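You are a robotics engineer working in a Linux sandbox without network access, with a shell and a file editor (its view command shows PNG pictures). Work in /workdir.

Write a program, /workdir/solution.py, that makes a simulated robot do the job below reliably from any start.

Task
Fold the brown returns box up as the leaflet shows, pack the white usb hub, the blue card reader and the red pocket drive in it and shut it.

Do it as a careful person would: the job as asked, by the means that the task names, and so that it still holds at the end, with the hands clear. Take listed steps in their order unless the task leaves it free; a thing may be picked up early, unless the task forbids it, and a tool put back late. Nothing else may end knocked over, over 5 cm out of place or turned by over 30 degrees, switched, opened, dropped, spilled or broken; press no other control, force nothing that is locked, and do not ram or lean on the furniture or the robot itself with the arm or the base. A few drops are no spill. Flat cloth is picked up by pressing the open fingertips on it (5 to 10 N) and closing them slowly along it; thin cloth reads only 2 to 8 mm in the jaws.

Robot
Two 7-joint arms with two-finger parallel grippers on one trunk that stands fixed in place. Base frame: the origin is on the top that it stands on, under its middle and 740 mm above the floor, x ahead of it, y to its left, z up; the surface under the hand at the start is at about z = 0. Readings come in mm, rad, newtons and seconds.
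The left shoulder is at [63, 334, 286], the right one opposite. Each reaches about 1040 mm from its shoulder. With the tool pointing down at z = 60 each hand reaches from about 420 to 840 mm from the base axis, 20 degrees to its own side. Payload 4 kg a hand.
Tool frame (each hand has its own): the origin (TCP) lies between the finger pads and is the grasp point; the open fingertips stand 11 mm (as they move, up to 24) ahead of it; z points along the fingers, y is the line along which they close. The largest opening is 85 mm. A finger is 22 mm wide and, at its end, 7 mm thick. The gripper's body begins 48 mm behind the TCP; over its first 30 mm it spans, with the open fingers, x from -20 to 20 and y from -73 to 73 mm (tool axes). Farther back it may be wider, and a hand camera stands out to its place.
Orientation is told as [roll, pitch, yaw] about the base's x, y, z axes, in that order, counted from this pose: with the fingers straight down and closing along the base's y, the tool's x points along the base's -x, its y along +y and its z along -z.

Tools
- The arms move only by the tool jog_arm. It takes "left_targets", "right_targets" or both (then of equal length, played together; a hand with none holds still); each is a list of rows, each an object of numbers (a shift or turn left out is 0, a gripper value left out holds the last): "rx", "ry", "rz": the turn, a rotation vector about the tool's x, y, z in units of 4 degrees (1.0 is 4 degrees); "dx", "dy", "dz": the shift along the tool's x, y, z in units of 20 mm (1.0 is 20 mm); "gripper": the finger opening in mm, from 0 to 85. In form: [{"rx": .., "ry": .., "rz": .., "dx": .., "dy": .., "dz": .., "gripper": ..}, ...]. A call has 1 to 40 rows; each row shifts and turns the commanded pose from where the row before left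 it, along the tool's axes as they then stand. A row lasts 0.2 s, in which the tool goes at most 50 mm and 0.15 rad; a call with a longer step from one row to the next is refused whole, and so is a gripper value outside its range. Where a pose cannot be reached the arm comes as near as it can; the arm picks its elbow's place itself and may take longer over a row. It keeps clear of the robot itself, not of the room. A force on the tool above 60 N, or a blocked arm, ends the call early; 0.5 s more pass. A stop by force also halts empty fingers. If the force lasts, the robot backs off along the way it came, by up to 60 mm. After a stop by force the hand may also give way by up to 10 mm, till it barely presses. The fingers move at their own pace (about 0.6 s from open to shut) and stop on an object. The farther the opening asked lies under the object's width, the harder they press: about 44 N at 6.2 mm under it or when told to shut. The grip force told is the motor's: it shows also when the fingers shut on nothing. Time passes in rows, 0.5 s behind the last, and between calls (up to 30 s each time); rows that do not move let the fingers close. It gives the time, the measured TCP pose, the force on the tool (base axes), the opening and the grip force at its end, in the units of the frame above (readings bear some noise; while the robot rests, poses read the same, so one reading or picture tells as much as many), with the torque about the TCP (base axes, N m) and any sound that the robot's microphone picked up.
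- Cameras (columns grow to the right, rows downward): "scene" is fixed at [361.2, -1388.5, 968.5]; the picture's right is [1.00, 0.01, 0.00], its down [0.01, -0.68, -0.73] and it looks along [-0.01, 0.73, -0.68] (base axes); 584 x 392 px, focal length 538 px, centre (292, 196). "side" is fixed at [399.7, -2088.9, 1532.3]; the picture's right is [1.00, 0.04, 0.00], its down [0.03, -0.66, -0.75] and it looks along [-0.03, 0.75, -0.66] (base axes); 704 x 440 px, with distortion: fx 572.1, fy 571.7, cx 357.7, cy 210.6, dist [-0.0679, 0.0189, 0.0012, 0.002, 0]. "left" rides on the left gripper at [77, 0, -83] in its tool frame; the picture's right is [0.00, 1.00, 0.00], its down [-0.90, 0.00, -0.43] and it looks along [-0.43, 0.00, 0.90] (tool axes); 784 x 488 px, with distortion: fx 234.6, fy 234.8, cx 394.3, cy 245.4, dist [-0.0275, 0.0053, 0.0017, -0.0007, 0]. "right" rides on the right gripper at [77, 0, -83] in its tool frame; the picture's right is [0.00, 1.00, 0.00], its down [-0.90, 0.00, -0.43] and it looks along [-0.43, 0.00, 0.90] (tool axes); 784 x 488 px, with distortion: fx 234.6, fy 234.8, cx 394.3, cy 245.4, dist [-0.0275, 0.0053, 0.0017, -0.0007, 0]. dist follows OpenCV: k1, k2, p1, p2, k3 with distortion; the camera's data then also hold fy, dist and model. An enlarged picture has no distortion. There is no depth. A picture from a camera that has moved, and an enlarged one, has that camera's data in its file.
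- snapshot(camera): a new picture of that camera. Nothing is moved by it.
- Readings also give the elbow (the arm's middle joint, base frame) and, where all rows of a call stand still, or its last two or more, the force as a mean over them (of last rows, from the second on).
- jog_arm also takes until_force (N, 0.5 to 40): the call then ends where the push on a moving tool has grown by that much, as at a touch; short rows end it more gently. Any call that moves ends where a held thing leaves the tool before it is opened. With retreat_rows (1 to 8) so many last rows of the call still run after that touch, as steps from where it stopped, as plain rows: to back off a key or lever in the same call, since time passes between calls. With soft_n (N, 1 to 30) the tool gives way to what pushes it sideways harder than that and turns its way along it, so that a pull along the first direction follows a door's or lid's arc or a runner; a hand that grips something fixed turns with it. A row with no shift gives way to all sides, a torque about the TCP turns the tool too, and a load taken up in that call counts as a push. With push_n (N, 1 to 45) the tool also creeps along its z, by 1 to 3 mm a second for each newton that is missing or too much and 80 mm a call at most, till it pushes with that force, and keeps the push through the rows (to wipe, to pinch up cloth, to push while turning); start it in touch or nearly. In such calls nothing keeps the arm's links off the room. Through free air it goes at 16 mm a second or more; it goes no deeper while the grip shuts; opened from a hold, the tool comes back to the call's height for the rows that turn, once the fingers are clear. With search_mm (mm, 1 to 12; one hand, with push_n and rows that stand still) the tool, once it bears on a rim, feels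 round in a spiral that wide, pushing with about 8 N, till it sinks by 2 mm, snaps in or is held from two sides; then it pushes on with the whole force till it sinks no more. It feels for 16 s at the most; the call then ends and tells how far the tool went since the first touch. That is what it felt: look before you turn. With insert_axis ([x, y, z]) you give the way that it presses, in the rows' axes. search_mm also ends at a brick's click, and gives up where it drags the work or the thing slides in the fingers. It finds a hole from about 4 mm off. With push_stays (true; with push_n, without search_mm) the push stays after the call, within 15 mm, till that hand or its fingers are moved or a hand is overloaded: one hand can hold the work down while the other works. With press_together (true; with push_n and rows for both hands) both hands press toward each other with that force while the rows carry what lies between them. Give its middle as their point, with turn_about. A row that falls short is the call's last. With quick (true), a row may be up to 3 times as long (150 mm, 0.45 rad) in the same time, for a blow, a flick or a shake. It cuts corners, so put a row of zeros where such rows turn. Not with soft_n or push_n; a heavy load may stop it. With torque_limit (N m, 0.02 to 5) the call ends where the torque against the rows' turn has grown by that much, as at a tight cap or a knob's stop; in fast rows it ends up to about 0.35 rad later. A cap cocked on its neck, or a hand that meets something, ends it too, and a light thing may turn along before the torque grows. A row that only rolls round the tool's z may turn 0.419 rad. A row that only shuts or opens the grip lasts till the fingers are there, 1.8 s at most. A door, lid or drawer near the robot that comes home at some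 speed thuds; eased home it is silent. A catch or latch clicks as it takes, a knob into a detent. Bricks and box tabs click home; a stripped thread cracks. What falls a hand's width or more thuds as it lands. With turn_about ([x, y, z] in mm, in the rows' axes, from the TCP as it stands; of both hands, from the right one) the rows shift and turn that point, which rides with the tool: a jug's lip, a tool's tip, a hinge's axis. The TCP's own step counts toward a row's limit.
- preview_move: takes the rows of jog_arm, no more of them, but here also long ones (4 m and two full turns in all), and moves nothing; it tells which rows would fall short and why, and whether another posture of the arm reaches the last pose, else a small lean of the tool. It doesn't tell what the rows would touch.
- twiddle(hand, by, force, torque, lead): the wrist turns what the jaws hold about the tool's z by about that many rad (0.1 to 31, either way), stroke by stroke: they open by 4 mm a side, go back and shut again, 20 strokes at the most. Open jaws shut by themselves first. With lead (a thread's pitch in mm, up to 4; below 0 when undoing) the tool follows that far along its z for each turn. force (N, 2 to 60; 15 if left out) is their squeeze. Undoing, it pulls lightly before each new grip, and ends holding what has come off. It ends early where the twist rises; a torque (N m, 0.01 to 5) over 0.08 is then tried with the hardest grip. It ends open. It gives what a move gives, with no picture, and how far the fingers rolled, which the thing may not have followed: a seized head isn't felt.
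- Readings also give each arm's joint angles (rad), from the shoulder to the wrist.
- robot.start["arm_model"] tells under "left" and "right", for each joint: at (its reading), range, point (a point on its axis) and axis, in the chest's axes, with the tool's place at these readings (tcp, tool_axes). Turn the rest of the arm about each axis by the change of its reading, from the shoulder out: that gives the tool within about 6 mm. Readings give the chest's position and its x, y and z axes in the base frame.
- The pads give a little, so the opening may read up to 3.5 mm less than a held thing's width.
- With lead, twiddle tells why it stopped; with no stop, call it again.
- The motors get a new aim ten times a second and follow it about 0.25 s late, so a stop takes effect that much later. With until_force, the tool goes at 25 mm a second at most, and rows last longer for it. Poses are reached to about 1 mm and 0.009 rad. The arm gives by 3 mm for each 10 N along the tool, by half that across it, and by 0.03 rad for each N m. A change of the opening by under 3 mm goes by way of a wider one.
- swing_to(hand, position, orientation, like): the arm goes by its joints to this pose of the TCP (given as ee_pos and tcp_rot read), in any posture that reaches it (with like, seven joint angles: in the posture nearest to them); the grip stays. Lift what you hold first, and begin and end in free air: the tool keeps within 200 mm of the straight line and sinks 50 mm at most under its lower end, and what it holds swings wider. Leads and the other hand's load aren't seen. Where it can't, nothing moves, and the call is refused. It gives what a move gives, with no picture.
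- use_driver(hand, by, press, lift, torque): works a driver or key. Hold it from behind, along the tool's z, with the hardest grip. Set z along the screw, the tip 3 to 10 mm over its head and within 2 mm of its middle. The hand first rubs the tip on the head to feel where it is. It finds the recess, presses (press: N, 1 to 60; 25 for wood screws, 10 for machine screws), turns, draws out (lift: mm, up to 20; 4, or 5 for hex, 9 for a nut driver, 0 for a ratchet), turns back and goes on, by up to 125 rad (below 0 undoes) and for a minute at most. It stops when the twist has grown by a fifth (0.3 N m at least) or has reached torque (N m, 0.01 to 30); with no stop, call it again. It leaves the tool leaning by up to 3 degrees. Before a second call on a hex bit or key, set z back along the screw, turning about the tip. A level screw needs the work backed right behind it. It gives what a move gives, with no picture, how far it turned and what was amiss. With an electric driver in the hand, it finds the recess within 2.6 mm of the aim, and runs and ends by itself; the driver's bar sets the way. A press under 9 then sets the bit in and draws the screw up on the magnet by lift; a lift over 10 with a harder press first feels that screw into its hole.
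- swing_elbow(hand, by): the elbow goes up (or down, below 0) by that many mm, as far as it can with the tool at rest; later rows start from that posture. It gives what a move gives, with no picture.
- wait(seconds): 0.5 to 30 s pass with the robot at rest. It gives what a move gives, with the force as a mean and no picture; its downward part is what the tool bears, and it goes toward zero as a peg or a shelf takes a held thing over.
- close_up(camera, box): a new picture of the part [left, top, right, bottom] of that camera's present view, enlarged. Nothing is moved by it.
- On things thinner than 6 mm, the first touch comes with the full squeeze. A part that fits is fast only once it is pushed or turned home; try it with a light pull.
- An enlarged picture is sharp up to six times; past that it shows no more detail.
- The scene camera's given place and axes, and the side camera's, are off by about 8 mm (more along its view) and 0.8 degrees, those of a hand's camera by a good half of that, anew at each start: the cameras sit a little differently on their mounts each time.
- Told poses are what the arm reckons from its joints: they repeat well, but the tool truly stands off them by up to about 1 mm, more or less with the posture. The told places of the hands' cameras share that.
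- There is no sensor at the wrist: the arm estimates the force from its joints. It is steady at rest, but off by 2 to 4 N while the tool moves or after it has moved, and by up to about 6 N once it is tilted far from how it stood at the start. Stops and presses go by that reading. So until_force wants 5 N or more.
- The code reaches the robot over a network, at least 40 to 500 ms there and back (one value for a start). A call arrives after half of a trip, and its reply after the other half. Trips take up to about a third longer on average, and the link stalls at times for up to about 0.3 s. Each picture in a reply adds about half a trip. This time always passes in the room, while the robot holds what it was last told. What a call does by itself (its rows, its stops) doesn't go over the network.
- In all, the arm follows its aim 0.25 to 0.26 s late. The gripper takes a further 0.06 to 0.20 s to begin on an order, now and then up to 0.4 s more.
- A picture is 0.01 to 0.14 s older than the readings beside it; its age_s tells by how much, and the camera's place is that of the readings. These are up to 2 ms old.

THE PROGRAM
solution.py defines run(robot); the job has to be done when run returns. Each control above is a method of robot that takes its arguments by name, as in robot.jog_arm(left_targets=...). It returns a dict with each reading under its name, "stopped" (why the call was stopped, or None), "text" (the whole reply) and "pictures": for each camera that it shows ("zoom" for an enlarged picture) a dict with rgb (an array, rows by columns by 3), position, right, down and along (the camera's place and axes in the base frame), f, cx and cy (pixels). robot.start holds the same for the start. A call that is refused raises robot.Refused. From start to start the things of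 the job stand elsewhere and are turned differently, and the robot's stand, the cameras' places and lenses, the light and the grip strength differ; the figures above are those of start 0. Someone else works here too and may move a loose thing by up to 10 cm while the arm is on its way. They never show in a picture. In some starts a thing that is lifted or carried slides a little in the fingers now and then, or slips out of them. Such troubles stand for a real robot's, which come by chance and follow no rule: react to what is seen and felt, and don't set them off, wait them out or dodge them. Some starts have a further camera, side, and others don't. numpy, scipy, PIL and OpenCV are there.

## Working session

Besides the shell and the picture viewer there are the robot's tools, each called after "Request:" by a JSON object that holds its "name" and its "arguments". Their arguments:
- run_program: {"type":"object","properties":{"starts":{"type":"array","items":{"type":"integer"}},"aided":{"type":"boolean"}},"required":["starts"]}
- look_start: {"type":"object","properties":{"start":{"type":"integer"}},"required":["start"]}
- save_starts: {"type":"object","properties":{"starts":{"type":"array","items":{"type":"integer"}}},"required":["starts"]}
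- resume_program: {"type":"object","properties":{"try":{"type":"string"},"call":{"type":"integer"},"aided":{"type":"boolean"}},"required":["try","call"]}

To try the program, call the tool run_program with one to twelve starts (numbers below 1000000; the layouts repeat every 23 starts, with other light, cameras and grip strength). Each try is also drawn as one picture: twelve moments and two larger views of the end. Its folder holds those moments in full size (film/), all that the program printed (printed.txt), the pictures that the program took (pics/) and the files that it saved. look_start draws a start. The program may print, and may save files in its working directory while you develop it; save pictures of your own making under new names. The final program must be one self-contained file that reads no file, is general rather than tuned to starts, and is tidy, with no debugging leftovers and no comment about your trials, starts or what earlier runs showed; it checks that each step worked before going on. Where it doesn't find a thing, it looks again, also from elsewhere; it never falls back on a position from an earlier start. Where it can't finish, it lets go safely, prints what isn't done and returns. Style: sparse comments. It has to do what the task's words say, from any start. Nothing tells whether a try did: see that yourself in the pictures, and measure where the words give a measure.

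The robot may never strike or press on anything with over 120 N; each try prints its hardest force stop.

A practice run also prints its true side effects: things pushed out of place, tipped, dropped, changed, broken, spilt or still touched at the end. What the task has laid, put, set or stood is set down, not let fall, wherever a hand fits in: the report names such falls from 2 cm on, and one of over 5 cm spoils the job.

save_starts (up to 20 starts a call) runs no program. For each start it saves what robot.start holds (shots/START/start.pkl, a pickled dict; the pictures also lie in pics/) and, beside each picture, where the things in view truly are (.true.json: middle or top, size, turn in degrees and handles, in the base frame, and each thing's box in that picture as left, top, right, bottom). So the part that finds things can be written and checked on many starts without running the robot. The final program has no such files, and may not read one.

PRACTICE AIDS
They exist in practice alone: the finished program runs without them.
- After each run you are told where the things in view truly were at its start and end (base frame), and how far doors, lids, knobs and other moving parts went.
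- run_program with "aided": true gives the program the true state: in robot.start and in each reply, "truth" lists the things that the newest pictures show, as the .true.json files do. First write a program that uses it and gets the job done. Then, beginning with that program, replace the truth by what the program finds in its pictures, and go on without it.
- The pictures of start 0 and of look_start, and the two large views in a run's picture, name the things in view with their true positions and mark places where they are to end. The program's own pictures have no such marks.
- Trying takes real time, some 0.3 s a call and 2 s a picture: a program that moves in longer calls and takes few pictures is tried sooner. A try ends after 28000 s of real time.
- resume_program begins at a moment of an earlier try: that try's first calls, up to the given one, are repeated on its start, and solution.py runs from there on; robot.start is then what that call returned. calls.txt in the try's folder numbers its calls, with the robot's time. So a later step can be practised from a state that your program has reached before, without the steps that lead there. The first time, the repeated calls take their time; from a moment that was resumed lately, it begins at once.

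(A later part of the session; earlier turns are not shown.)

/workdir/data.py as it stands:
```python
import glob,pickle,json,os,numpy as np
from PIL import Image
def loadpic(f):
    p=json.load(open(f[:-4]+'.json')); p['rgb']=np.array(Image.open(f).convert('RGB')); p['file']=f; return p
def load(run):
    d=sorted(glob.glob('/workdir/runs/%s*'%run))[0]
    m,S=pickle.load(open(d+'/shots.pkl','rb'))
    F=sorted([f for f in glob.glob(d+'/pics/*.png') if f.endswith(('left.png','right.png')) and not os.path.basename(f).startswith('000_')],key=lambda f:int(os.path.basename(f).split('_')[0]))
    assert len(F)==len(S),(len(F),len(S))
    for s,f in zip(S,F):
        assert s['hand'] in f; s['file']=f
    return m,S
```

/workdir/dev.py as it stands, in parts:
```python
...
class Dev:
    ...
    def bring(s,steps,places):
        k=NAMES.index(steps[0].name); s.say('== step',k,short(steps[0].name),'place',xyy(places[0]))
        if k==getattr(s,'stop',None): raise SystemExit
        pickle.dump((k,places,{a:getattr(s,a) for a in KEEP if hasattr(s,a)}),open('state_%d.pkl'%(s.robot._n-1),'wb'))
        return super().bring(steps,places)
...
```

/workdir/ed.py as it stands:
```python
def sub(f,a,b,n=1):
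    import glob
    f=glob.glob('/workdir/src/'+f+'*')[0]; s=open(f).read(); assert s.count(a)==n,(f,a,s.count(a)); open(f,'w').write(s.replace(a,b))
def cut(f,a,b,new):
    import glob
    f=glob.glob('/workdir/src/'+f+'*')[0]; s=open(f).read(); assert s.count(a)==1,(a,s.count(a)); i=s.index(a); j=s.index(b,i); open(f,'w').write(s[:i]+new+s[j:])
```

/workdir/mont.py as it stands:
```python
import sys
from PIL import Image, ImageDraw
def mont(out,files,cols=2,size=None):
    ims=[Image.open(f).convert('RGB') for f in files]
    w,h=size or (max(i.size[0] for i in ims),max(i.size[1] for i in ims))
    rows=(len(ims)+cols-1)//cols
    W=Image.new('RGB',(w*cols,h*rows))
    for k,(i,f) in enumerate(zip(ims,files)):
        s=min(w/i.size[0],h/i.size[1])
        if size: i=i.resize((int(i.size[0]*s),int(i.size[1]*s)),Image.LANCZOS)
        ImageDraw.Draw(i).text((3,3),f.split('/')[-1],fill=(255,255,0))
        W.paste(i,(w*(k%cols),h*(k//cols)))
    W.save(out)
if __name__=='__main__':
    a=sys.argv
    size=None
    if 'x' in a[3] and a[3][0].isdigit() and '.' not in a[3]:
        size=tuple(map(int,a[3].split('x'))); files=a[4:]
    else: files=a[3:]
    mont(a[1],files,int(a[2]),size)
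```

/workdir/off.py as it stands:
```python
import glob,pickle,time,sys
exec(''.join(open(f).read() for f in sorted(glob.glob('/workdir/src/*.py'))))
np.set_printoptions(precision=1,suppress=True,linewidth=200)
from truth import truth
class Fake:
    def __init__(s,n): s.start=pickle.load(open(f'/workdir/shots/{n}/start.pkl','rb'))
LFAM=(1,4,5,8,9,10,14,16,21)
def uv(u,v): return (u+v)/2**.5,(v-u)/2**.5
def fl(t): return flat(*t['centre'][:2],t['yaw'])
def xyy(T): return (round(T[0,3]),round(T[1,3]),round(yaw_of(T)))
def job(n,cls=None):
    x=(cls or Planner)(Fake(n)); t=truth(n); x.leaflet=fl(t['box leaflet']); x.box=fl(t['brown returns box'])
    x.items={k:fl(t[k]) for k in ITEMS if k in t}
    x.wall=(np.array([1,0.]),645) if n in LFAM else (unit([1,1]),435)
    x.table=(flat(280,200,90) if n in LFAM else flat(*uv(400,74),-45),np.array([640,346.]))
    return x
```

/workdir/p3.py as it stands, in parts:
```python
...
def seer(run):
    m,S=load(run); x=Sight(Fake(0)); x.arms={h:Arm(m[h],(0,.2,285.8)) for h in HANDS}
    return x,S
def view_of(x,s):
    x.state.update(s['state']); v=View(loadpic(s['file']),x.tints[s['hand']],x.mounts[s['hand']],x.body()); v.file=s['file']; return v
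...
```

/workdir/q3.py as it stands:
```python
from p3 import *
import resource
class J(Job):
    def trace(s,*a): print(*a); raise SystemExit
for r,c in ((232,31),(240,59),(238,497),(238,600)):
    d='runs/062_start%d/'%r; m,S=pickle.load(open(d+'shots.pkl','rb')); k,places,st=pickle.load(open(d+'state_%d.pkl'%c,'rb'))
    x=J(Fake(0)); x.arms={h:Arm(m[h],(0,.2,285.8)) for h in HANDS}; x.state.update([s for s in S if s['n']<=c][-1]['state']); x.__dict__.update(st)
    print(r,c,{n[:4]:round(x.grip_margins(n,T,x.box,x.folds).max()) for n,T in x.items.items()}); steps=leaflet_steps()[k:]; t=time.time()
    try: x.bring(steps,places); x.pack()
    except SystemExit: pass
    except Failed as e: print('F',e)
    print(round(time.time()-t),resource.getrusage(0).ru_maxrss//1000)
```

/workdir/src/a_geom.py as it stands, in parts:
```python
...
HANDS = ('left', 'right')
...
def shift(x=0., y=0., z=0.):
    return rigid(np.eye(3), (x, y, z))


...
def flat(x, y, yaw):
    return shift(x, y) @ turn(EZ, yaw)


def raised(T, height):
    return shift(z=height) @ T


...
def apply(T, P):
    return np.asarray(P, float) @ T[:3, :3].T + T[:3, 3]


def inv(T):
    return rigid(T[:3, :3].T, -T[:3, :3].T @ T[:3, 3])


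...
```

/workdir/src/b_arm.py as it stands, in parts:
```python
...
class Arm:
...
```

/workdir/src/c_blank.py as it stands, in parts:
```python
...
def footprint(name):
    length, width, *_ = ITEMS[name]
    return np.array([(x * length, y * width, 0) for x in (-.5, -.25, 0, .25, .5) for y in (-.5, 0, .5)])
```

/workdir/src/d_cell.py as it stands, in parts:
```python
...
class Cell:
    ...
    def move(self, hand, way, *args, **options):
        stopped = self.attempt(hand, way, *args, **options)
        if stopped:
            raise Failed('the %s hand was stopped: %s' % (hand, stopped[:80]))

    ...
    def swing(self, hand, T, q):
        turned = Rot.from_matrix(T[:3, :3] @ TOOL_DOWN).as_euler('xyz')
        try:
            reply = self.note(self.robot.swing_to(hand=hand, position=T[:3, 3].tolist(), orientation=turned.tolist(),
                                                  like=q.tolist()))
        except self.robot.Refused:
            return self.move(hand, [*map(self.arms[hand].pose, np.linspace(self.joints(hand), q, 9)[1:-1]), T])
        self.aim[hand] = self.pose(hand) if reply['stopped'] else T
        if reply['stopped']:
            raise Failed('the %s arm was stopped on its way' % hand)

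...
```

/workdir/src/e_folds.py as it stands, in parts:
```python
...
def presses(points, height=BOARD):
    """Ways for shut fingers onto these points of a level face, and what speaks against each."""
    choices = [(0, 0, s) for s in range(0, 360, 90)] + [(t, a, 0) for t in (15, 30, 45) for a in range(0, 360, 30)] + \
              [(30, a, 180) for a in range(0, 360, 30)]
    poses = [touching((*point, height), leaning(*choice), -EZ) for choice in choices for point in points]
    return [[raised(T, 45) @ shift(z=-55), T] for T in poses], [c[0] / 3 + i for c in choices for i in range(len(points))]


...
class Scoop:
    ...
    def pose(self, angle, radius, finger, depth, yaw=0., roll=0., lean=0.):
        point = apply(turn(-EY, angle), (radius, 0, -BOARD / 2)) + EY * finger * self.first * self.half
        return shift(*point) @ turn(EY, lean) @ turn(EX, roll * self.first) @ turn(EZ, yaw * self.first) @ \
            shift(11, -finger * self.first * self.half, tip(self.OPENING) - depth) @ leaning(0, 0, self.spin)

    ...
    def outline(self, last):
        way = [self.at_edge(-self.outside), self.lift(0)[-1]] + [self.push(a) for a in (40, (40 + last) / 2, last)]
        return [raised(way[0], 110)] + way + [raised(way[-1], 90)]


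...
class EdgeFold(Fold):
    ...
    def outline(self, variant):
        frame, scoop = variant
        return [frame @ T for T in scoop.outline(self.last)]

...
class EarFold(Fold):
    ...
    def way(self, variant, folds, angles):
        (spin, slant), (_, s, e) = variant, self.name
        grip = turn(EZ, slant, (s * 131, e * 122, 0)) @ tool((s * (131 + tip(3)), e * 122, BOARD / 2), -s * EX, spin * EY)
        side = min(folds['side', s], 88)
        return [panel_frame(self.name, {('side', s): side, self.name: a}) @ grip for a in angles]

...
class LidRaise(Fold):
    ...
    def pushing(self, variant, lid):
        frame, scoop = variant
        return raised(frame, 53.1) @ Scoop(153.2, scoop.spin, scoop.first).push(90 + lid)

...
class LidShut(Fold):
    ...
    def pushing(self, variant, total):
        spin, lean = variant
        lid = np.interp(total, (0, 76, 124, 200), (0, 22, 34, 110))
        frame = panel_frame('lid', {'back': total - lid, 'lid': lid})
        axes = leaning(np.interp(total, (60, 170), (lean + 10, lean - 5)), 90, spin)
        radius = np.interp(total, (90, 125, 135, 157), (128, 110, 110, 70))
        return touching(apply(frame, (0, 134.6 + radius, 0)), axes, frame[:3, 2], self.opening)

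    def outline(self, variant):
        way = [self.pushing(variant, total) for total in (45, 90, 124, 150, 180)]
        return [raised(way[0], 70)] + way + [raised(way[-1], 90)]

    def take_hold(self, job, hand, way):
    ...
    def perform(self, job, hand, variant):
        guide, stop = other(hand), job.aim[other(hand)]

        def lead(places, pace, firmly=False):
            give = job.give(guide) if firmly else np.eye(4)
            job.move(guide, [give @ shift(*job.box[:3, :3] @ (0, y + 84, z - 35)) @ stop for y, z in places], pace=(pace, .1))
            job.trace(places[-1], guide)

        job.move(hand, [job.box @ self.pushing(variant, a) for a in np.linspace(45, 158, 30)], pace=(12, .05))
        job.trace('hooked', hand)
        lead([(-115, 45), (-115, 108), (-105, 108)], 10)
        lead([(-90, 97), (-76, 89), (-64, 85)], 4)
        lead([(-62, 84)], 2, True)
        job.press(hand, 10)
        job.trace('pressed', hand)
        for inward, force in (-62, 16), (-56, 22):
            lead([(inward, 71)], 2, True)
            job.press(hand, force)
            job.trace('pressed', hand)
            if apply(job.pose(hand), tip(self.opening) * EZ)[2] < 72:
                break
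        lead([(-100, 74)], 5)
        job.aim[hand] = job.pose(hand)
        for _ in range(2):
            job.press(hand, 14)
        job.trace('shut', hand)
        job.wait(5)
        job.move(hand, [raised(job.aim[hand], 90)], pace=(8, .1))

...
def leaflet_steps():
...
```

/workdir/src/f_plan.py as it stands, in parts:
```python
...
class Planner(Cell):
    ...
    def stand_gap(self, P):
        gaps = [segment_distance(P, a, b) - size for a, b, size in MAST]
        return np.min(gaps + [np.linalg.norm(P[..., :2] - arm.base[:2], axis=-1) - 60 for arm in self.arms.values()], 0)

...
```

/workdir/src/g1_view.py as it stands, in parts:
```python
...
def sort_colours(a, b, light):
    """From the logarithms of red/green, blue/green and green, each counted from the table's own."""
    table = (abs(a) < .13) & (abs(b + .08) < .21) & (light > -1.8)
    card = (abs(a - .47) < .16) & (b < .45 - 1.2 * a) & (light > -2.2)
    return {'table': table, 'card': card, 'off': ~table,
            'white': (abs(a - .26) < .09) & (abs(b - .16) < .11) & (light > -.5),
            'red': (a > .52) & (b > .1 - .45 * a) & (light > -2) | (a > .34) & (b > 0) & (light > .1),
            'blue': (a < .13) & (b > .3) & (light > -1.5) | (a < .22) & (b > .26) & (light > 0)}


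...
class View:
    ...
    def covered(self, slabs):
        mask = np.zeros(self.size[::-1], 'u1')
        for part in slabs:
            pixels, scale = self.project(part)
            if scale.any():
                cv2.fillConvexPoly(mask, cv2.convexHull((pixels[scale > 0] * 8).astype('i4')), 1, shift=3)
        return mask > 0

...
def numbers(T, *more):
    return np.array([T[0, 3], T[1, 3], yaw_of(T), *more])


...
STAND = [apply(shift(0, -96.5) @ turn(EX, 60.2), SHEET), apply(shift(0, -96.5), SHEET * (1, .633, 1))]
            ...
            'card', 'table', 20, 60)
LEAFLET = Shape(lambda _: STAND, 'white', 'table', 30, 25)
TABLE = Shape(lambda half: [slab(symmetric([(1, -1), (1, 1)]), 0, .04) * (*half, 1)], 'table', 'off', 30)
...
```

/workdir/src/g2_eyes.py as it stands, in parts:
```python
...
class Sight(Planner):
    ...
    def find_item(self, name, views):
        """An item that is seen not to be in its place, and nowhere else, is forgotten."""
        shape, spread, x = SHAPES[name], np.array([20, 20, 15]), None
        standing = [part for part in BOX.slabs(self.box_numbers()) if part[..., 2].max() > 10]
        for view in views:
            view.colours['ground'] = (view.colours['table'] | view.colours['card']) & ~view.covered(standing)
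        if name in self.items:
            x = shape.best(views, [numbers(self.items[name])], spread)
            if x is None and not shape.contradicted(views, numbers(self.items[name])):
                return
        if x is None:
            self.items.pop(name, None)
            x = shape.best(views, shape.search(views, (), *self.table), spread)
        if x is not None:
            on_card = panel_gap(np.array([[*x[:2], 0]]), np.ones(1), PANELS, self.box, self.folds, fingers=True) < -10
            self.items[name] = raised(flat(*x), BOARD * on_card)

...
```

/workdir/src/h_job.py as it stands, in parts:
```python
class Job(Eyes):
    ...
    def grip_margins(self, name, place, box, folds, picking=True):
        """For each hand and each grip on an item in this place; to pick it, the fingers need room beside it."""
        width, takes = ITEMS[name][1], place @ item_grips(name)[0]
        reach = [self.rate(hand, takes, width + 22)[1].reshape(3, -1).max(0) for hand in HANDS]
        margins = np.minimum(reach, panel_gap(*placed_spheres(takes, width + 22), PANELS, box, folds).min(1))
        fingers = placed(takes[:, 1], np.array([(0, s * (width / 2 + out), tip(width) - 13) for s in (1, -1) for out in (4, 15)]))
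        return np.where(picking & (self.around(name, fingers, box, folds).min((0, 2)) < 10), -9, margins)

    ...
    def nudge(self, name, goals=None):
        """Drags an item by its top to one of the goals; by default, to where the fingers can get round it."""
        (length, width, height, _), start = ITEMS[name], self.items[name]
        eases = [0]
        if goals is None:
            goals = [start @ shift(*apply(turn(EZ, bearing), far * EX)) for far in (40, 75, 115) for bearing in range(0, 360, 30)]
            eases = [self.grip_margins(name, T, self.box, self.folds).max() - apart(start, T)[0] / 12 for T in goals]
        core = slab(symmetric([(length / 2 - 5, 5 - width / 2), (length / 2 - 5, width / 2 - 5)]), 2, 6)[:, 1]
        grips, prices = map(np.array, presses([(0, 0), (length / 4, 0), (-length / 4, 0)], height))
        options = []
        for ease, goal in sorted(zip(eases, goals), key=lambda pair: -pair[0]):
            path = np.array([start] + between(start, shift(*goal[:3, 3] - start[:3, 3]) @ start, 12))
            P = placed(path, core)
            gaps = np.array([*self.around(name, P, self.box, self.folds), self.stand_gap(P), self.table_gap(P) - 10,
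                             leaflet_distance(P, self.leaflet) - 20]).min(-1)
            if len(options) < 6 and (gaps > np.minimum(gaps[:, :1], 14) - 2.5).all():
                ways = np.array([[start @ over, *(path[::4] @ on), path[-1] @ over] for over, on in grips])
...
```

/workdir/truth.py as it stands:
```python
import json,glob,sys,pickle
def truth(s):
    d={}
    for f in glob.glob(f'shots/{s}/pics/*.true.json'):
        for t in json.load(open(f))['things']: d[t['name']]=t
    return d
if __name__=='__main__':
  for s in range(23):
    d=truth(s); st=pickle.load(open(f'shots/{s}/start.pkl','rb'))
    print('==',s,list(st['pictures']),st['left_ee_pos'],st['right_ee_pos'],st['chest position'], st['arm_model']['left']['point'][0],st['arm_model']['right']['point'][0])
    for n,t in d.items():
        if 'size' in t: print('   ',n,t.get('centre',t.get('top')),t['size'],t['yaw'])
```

```bash
cd /workdir; cat > /tmp/e.py <<'EOF'
from ed import *
sub('e_',"""        way = [self.pushing(variant, total) for total in (45, 90, 124, 150, 180)]
        return [raised(way[0], 70)] + way + [raised(way[-1], 90)]
""","""        way = [self.pushing(variant, total) for total in (45, 90, 124, 150, 180)]
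        return [shift(0, 45, z) @ way[0] for z in (60, 0)] + way + [raised(way[-1], 90)]
""")
sub('e_',"""        job.move(hand, [job.box @ self.pushing(variant, a) for a in np.linspace(45, 158, 30)], pace=(12, .05))
""","""        way = [self.outline(variant)[1]] + [self.pushing(variant, a) for a in np.linspace(45, 158, 30)]
        job.move(hand, [job.box @ T for T in way], pace=(12, .05))
""")
sub('d_',"""        except self.robot.Refused:
            return self.move(""","""        except self.robot.Refused:
            self.aim[hand] = self.pose(hand)
            return self.move(""")
sub('h_',"""presses([(0, 0), (length / 4, 0), (-length / 4, 0)], height))""","""presses(pads, height))""")
sub('h_',"""        grips, prices = map(np.array, presses(pads""","""        pads = [(0, 0)] + [(u * (length / 2 - 13), v * (width / 2 - 9)) for u, v in product((1, -1), (0, 1, -1))]
        grips, prices = map(np.array, presses(pads""")
EOF
python3 /tmp/e.py 2>&1 || (cp /tmp/e.py e_tmp.py; python3 e_tmp.py; rm e_tmp.py); ./m eyes; cat p3.py | head -30; python3 q3.py; ./lg 062_start240 0 70
```

```text
from off import *
from data import *
from dev import KEY,short
def true_box(s): return fl(s['truth']['brown returns box'])
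def tfolds(s): return {**FLAT,**{KEY.get(a,a):v['now'] for a,v in s['truth'].items() if 'now' in v}}
def seer(run):
    m,S=load(run); x=Sight(Fake(0)); x.arms={h:Arm(m[h],(0,.2,285.8)) for h in HANDS}
    return x,S
def view_of(x,s):
    x.state.update(s['state']); v=View(loadpic(s['file']),x.tints[s['hand']],x.mounts[s['hand']],x.body()); v.file=s['file']; return v
def err(T,t,sym=360):
    d=numbers(T)-numbers(fl(t)); d[2]=(d[2]+sym/2)%sym-sym/2; return d
def draw(view,shape,x,k=2,im=None):
    if im is None:
        p=loadpic(view.file); K=np.vstack([np.column_stack([np.diag(view.f),view.centre]),EZ])
        im=cv2.undistort(p['rgb'],K,np.array(p['dist'])) if p.get('dist') is not None else p['rgb']
        free=view.colours['table']|view.colours['off']; im=np.where(free[...,None],im,im//2+(0,0,70)).astype('u1')
        im=cv2.resize(im,None,fx=k,fy=k,interpolation=cv2.INTER_CUBIC)
    _,_,px,nm,sc=view.silhouette(shape.slabs(x))
    if len(px):
      off=view.edges(px,nm,4*sc,shape.inside,shape.outside)
      for q,o in zip(px,off): cv2.circle(im,tuple(((q+.5)*k*4-2).astype(int)),5,(255,0,0) if np.isnan(o) else (255,255,0),-1,cv2.LINE_AA,2)
    return im
def sheet(ims,cols,f='v/a.png'):
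    ims=list(ims)+[ims[0]*0]*(-len(ims)%cols); Image.fromarray(np.vstack([np.hstack(ims[i:i+cols]) for i in range(0,len(ims),cols)])).save(f)
232 31 {'red ': 35, 'whit': 35, 'blue': 33}
transfer None white usb hub right [ 456.2 -651.8] [ 559.6 -783.8]
22 165
240 59 {'red ': 35, 'blue': 35, 'whit': -2}
F the hands cannot get at the white usb hub
31 170
238 497 {'blue': -9, 'whit': 35, 'red ': -9}
nudge None red pocket drive right [ 518.5 -260.2] [ 553.7 -279.2] [  0.   0. -10.]
8 171
#6 calibrate: box err[0.1 2.8 -0.2] wall (array([ 1., -0.]), 609.4777663310563) leaflet err[1.3 0.6 0.5]
#16 ! right hand out of reach, approached as far as the arm can: row 16 (row 16: the arm would meet the other arm; short by 5.0 mm and 0.035 rad)
Trouble: the right hand was stopped: out of reach
#24 calibrated 5 err[-1.1 -0.1 -0.1] [0. 0. 0. 0. 0. 0.] [-0.6 2.8 -2.9 0.2 0.3 0.2] [-0.6 0.4 -0. 0.2 0.1 -0.2] [0. 0. 0. 0. 0. 0.]
#24 surveyed table (291 201 0.1) [350.2 647.9] wall (array([1., 0.]), 651.5182220997831) leaflet err[1.1 4.1 0.5] err[-1.0 1.4 0.4] err[-1.5 1.4 -1.1] err[-1.5 -3.0 2.1]
#24 plan (294 -132 22.6) (402 -268 30.1)
#24 == step 0 side+ place (294 -132 22.6)
#24 transfer red pocket drive right [273. -61.6] [ 541.4 -166.1]
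#27 spot red True err[-0.2 1.4 0.3] (48, 0)
#30 clasp r tip [ 156.7 -235.1 2.6] F [-0.3 -1.6 -0.7] op 49.9 
#32 glance r err[-3.6 3.0 -0.0] held err[-1.1 -0.1 -0.1] (15, 0)
#34 down 0 stopped in row 9 (right hand): the force r tip [ 411. -370.4 2.5] F [ 0.5 -1.2 -0.9] op 49.9 
#37 spot red True err[0.8 3.0 0.1] (48, 0)
#37 transfer blue card reader right [ 346.5 -151.6] [ 501.8 -386.2]
#40 spot blue True err[1.1 3.4 0.0] (40, 0)
#43 clasp r tip [ 219. -333.2 2.3] F [ 0.7 -0.1 1. ] op 41.9 
#45 glance r err[-1.1 -0.1 -0.1] held err[-1.1 -0.1 -0.1] (0, 0)
#47 down 0 stopped in row 9 (right hand): the force r tip [ 337.9 -588.3 2.2] F [ 0.7 -0.9 1.3] op 41.9 
#50 spot blue True err[3.1 2.3 0.3] (40, 0)
#50 transfer white usb hub right [ 75.5 -208. ] [ 201.7 -366.7]
#53 spot white True err[1.7 4.5 -0.1] (44, 0)
#56 clasp r tip [ -56.8 -356.6 9.2] F [ 0.1 2.9 -1.5] op 0.0 
Trouble: the right hand holds 0 mm in place of 32
#59 look err[-1.2 0.4 -0.1] (98, 1) | true (90 153 7.0) 
#59 == step 0 side+ place (294 -132 22.6)
Trouble: no spot for the white usb hub
#61 look err[-1.0 -0.2 -0.2] (95, 1) | true (90 153 7.0) 
#61 == step 0 side+ place (294 -132 22.6)
Trouble: no spot for the white usb hub
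#63 look err[-0.9 -0.2 -0.2] (94, 1) | true (90 153 7.0) 
#63 == step 0 side+ place (294 -132 22.6)
Trouble: no spot for the white usb hub
#65 look err[-0.9 -0.3 -0.1] (96, 1) | true (90 153 7.0) 
#65 == step 0 side+ place (294 -132 22.6)
Trouble: no spot for the white usb hub
#67 look err[-0.9 -0.1 -0.1] (93, 2) | true (90 153 7.0) 
#67 FAILED the ('side', 1) is not foldedTraceback (most recent call last):
  File "/workdir/q3.py", line 6, in <module>
    d='runs/062_start%d/'%r; m,S=pickle.load(open(d+'shots.pkl','rb')); k,places,st=pickle.load(open(d+'state_%d.pkl'%c,'rb'))
                                                                                                ~~~~^^^^^^^^^^^^^^^^^^^^^^^^^
FileNotFoundError: [Errno 2] No such file or directory: 'runs/062_start238/state_600.pkl'
```

```bash
cd /workdir; grep -n "pads" src/h_job.py | cut -c1-120; cat > q4.py <<'EOF'
from p3 import *
class J(Job):
    def trace(s,*a): print(*a); raise SystemExit
def get(r,c,pre='062'):
    d='runs/%s_start%d/'%(pre,r); m,S=pickle.load(open(d+'shots.pkl','rb')); k,places,st=pickle.load(open(d+'state_%d.pkl'%c,'rb'))
    x=J(Fake(0)); x.arms={h:Arm(m[h],(0,.2,285.8)) for h in HANDS}; x.state.update([s for s in S if s['n']<=c][-1]['state']); x.__dict__.update(st)
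    return x,k,places,S
if __name__=='__main__':
    x,k,places,S=get(232,31)
    for n,T in x.items.items(): print(n,numbers(T),x.truth[n]['centre'],x.truth[n]['yaw'])
    n='white usb hub'; print(np.round(x.grip_margins(n,x.items[n],x.box,x.folds)))
    print(inv(x.items[n])@x.items['blue card reader'])
    x,k,places,S=get(240,59)
    for n,T in x.items.items(): print(n,numbers(T),x.truth[n]['centre'],x.truth[n]['yaw'])
    n='white usb hub'; print(x.stand_gap(apply(x.items[n],footprint(n))).reshape(5,3), x.arms['right'].base)
    print([s['file'] if 'file' in s else s['n'] for s in S][-5:])
EOF
python3 q4.py; ls runs/062_start240/pics | tail -8
```

```text
205:        pads = [(0, 0)] + [(u * (length / 2 - 13), v * (width / 2 - 9)) for u, v in product((1, -1), (0, 1, -1))]
206:        grips, prices = map(np.array, presses(pads, height))
red pocket drive [ 631.5 -498.1    7.4] [633.0, -498.0, 8.0] -173.0
white usb hub [ 456.2 -651.8   85.8] [458.0, -654.0, 9.0] 87.0
blue card reader [ 513.5 -628.3   82.8] [516.0, -628.0, 9.0] 84.0
[[   -9.    -9.    -9.    -9.    -9.    -9.    -9.    -9.    -9.    -9.    -9.    -9.    -9.    -9.    -9.    -9.    -9.    -9.    -9.    -9.    -9.    -9.    -9.    -9.    -9.    -9.    -9.    -9.
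  -1350. -1350. -1350. -1350. -1350. -1350. -1350. -1350. -1350. -1350.    -9.    -9. -1350. -1350.]
 [   -9.    -9.    -9.    -9.    -9.    -9.    -9.    -9.    -9.    -9.    -9.    -9.    -9.    -9.    -9.    -9.    -9.    -9.    -9.    -9.    -9.    -9.    -9.    -9.    -9.    -9.    -9.    -9.
     35.    35.    35.    35.    35.    35.    35.    35.    25.    25.    -9.    -9. -1350. -1350.]]
[[  1.    0.1   0.   27.7]
 [ -0.1   1.    0.  -55.3]
 [  0.    0.    1.    0. ]
 [  0.    0.    0.    1. ]]
red pocket drive [ 541.8 -165.   -89.9] [541.0, -168.0, 8.0] -90.0
blue card reader [ 497.1 -388.7   -0.7] [494.0, -391.0, 9.0] 179.0
white usb hub [433.3  51.  104.4] [40.0, -271.0, 9.0] -117.0
[[377.4 362.2 347. ]
 [372.8 357.4 342. ]
 [369.4 353.9 338.4]
 [367.5 351.9 336.3]
 [366.9 351.2 335.6]] [  60.  -329.8    0. ]
[59, 61, 63, 65, 67]
078_left.json
078_left.png
081_left.json
081_left.png
084_left.json
084_left.png
087_left.json
087_left.png
```

```bash
cd /workdir; cat data.py | head -30; python3 - <<'EOF'
from q4 import *
x,S=seer('062_start240')
for s in S:
    if s['n']>=50: print(s['n'],s['file'],s['why'][-3:],{n[:3]:numbers(T) for n,T in s['items'].items()})
import mont
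mont.mont('v/a.png',[s['file'] for s in S if s['n'] in (53,59)],2)
EOF
```

```text
import glob,pickle,json,os,numpy as np
from PIL import Image
def loadpic(f):
    p=json.load(open(f[:-4]+'.json')); p['rgb']=np.array(Image.open(f).convert('RGB')); p['file']=f; return p
def load(run):
    d=sorted(glob.glob('/workdir/runs/%s*'%run))[0]
    m,S=pickle.load(open(d+'/shots.pkl','rb'))
    F=sorted([f for f in glob.glob(d+'/pics/*.png') if f.endswith(('left.png','right.png')) and not os.path.basename(f).startswith('000_')],key=lambda f:int(os.path.basename(f).split('_')[0]))
    assert len(F)==len(S),(len(F),len(S))
    for s,f in zip(S,F):
        assert s['hand'] in f; s['file']=f
    return m,STraceback (most recent call last):
  File "<stdin>", line 2, in <module>
  File "/workdir/p3.py", line 7, in seer
    m,S=load(run); x=Sight(Fake(0)); x.arms={h:Arm(m[h],(0,.2,285.8)) for h in HANDS}
        ~~~~^^^^^
  File "/workdir/data.py", line 9, in load
    assert len(F)==len(S),(len(F),len(S))
           ^^^^^^^^^^^^^^
AssertionError: (19, 21)
```

View /workdir/v/a.png

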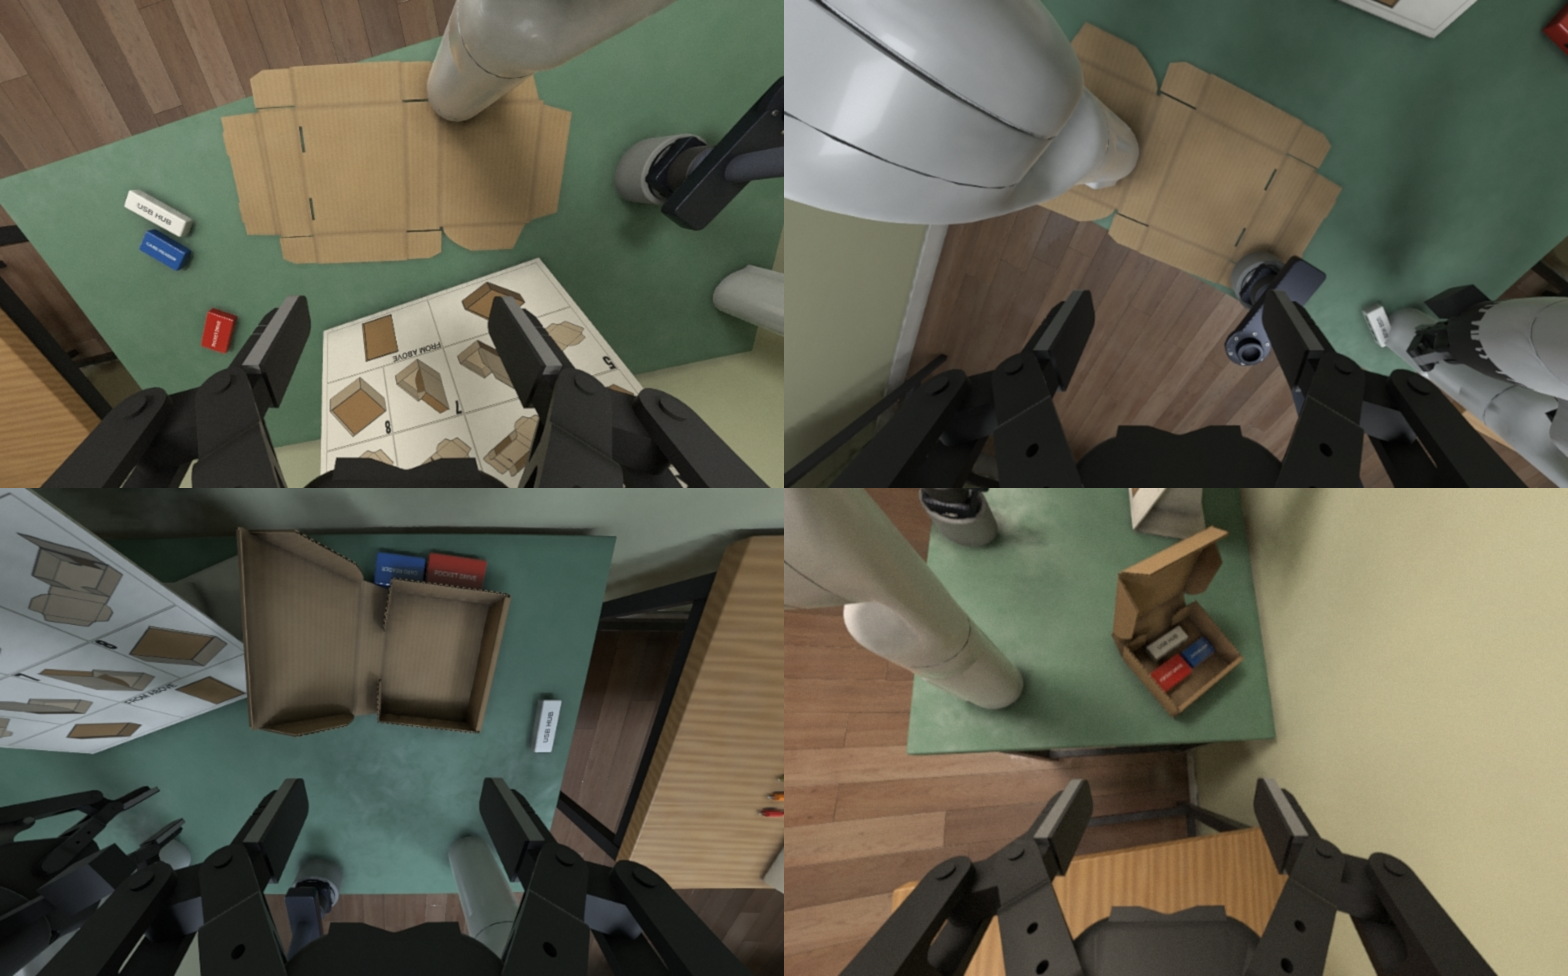

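```bash
cd /workdir; sed -i "s/    assert len(F)==len(S)/    S=[s for s in S if s['hand'] in ('left','right')]\n    assert len(F)==len(S)/" data.py
cat > e_tmp.py <<'EOF'
from ed import *
sub('g2',"""        for view in views:
            view.colours['ground'] = (view.colours['table'] | view.colours['card']) & ~view.covered(standing)
""","""        for view in views:
            leaflet = view.covered([apply(self.leaflet, part * (1.05, 1.1, 1.05)) for part in STAND])
            view.colours['white'] = view.colours['paper'] & ~leaflet
            view.colours['ground'] = (view.colours['table'] | view.colours['card']) & ~view.covered(standing) & ~leaflet
""")
sub('g1',"'white': (abs(a - .26)","'paper': (abs(a - .26)")
sub('g1',"STAND, 'white', 'table'","STAND, 'paper', 'table'")
EOF
python3 e_tmp.py; ./m eyes; python3 - <<'EOF'
from q4 import *
x,k,places,S=get(240,59)
m,S=load('062_start240'); n='white usb hub'
s=[s for s in S if s['n']==59][0]; v=view_of(x,s); x.items[n]=flat(75,-208,0); x.find_item(n,[v]); print(n in x.items and numbers(x.items[n]))
x.items[n]=flat(40,-271,-117)
print(x.stand_gap(apply(x.items[n],footprint(n))).reshape(5,3), x.grip_margins(n,x.items[n],x.box,x.folds).max())
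t=time.time()
try: x.bring(leaflet_steps(),places)
except SystemExit: pass
except Failed as e: print(e)
print(time.time()-t)
EOF
```

```text
False
[[ 49.1  41.1  35.2]
 [ 30.3  20.5  12.9]
 [ 14.4   2.1  -8.1]
 [  3.6 -11.4 -25.4]
 [  0.7 -15.3 -31.2]] 17.94485856955589
slide None right 15 15 8.784446942192446
4.934756517410278
```

```bash
cd /workdir; cat dry.py; cat off.py; ls /tmp/dplan*
```

```text
"""Dry run of the logic: no pictures, motion is exact."""
from off import *
import traceback
class Bot(Fake):
    class Refused(Exception): pass
class Dry(Job):
    log=[]
    def trace(s,tag,h,*a):
        if tag in('transfer','slide'): print('   ',tag,*a,flush=True)
    def setq(s,hand,q):
        P,_,R=s.arms[hand].forward(q[None]); s.state[hand+'_joint angles']=q.tolist(); s.state[hand+'_ee_pos']=P[0,7]
        s.state[hand+'_tcp_rot']=Rot.from_matrix(R[0]@TOOL_DOWN).as_euler('xyz')
    def swing(s,hand,T,q): s.setq(hand,q); s.aim[hand]=T; s.swings+=1
    def attempt(s,hand,way,opening=None,pace=None,holding=False,**o):
        way=list(way); steps=[T for a,b in zip([s.aim[hand]]+way,way) for T in between(a,b,1+int(apart(a,b)[0]/60+apart(a,b)[1]/.3))]
        Q,room=s.arms[hand].follow(np.array([steps]),start=s.joints(hand))
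        if room[0]<-.3: print('      reach?',room[0],s.expected,[f.name for f in traceback.extract_stack()[-4:-1]])
        s.setq(hand,Q[0,-1]); s.aim[hand]=way[-1]
        if opening is not None: s.asked[hand]=s.state[hand+'_opening']=float(np.ravel(opening)[-1])
    def clasp(s,hand,width): s.asked[hand]=0; s.state[hand+'_opening']=width
    def touch(s,hand,T,beyond=6): s.attempt(hand,[T]); return 0
    def press(s,*a,**k): pass
    def shoot(s,c): return True
    def glance(s,h): return s.box
    def spot(s,n,h): return True
    def calibrate(s,scales):
        v=[view for hand in HANDS for view in s.box_views([hand],scales)]; print('    calib views',len(v)); return v
    def overlook(s):
        s.folds={**s.folds,**s.expected}; s.expected={}
        aslant = [s.box[:3, :3] @ apply(turn(EZ, bearing), 280 * EX) for bearing in range(-20, 201, 20)]
        if not next(s.box_views(offsets=aslant if s.folds['lid'] > 60 else None),None): print('no view')
    def make(s,fold):
        def perform(job,hand,v): job.attempt(hand,list(job.box@np.array(fold.outline(v))))
        fold.perform=perform; fold.take_hold=lambda job,hand,way: job.attempt(hand,way[1:])
        super().make(fold); print('  made',fold.name,flush=True) if fold.name=='lid' else 0
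    def travel(s,hand,T,q,alone=False):
        try: super().travel(hand,T,q,alone)
        except Failed as e:
            a=s.joints(hand); g=lambda q:'room %.0f mutual %.0f free %.0f'%(s.room_gap(hand,*s.arms[hand].spheres(q,s.opening(hand))),s.mutual(hand,q,s.opening(hand)),s.free_space(hand,q[None])[0])
            print('     X',hand,alone,[f.name for f in traceback.extract_stack()[-5:-1]],'from',s.pose(hand)[:3,3],a,g(a),'to',T[:3,3],q,g(q),'other',s.pose(other(hand))[:3,3],s.joints(other(hand)),flush=True)
            pickle.dump((hand,T,q,dict(s.__dict__)),open('/tmp/stuck_%d_%d.pkl'%(n,s.swings),'wb')); raise
import os
for n in map(int,sys.argv[1:]):
    steps=leaflet_steps(); x=job(n,Dry); x.swings=0; t=time.time(); print('START',n,flush=True)
    try:
        for h in HANDS: x.rise(h)
        x.calibrate((1,1,1))
        f=f'/tmp/dplan{n}.pkl'
        if not os.path.exists(f): pickle.dump(x.plan(steps),open(f,'wb'))
        P=pickle.load(open(f,'rb')); print('  plan',*[(k,xyy(p)) for k,(p,q) in enumerate(zip(P,[None]+P)) if p is not q],flush=True); t=time.time()
        x.work(steps,P); print('  OK',n,x.swings,'%.0fs'%(time.time()-t),flush=True)
    except Exception as e: print('  FAILED',n,repr(e)); traceback.print_exc(file=sys.stdout) if not isinstance(e,Failed) else 0
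import glob,pickle,time,sys
exec(''.join(open(f).read() for f in sorted(glob.glob('/workdir/src/*.py'))))
np.set_printoptions(precision=1,suppress=True,linewidth=200)
from truth import truth
class Fake:
    def __init__(s,n): s.start=pickle.load(open(f'/workdir/shots/{n}/start.pkl','rb'))
LFAM=(1,4,5,8,9,10,14,16,21)
def uv(u,v): return (u+v)/2**.5,(v-u)/2**.5
def fl(t): return flat(*t['centre'][:2],t['yaw'])
def xyy(T): return (round(T[0,3]),round(T[1,3]),round(yaw_of(T)))
def job(n,cls=None):
    x=(cls or Planner)(Fake(n)); t=truth(n); x.leaflet=fl(t['box leaflet']); x.box=fl(t['brown returns box'])
    x.items={k:fl(t[k]) for k in ITEMS if k in t}
    x.wall=(np.array([1,0.]),645) if n in LFAM else (unit([1,1]),435)
    x.table=(flat(280,200,90) if n in LFAM else flat(*uv(400,74),-45),np.array([640,346.]))
    return x
/tmp/dplan0.pkl
/tmp/dplan1.pkl
/tmp/dplan10.pkl
/tmp/dplan11.pkl
/tmp/dplan12.pkl
/tmp/dplan13.pkl
/tmp/dplan14.pkl
/tmp/dplan15.pkl
/tmp/dplan16.pkl
/tmp/dplan17.pkl
/tmp/dplan18.pkl
/tmp/dplan19.pkl
/tmp/dplan2.pkl
/tmp/dplan20.pkl
/tmp/dplan21.pkl
/tmp/dplan22.pkl
/tmp/dplan3.pkl
/tmp/dplan4.pkl
/tmp/dplan5.pkl
/tmp/dplan6.pkl
/tmp/dplan7.pkl
/tmp/dplan8.pkl
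/tmp/dplan9.pkl
```

```bash
cd /workdir; sed -i "s/    def touch(s,hand,T,beyond=6)/    def wait(s,t): pass\n    def touch(s,hand,T)/; s/super().make(fold);/super().make(fold); s.clicks=2;/" dry.py; rm /tmp/dplan4.pkl /tmp/dplan10.pkl; export OMP_NUM_THREADS=1 OPENBLAS_NUM_THREADS=1; (timeout 560 python3 dry.py 4 > /tmp/dA.txt 2>&1 &  timeout 560 python3 dry.py 10 > /tmp/dB.txt 2>&1; wait); cut -c1-220 /tmp/dA.txt /tmp/dB.txt | head -70
```

```text
START 4
    calib views 6
  plan (0, (394, -206, 75)) (6, (344, -207, 52)) (10, (324, -329, 7))
    transfer red pocket drive left [ 178. -183.] [566. -20.]
    transfer blue card reader left [336. -11.] [ -14. -220.]
    transfer white usb hub left [ 140.5 -215.8] [146. 540.]
    slide right 27 27 -2.3246723956037845
    calib views 8
    slide left 5 5 29.37051975540217
    slide right 9 9 28.654144191559926
    transfer red pocket drive left [566. -20.] [ 285.9 -340.5]
    transfer blue card reader left [ -14. -220.] [ 146. -140.]
    transfer blue card reader left [ 146. -140.] [ 369.2 -329.6]
    transfer white usb hub left [146. 540.] [246. 580.]
    transfer white usb hub left [246. 580.] [ 317.  -277.9]
  made lid
  OK 4 120 178s
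START 10
    calib views 6
  plan (0, (299, -125, 23)) (10, (344, -289, 7))
    transfer red pocket drive right [274. -62.] [ 526. -280.]
    transfer blue card reader right [ 348. -153.] [ 546. -160.]
    transfer white usb hub left [  77. -205.] [ -14. -160.]
    slide right 15 15 7.884999684322384
    calib views 8
    slide right 9 9 26.429892803512896
    transfer red pocket drive right [ 526. -280.] [ 305.9 -300.5]
    transfer blue card reader left [ 546. -160.] [ 389.2 -289.6]
    transfer white usb hub left [ -14. -160.] [ 337.  -237.9]
  made lid
  OK 10 104 64s
```

```bash
cd /workdir; ./m eyes; rm -rf bak/src_063; cp -r src bak/src_067; free -m | head -2
```

```text
               total        used        free      shared  buff/cache   available
Mem:            3984         360        3542          13         307        3623
```

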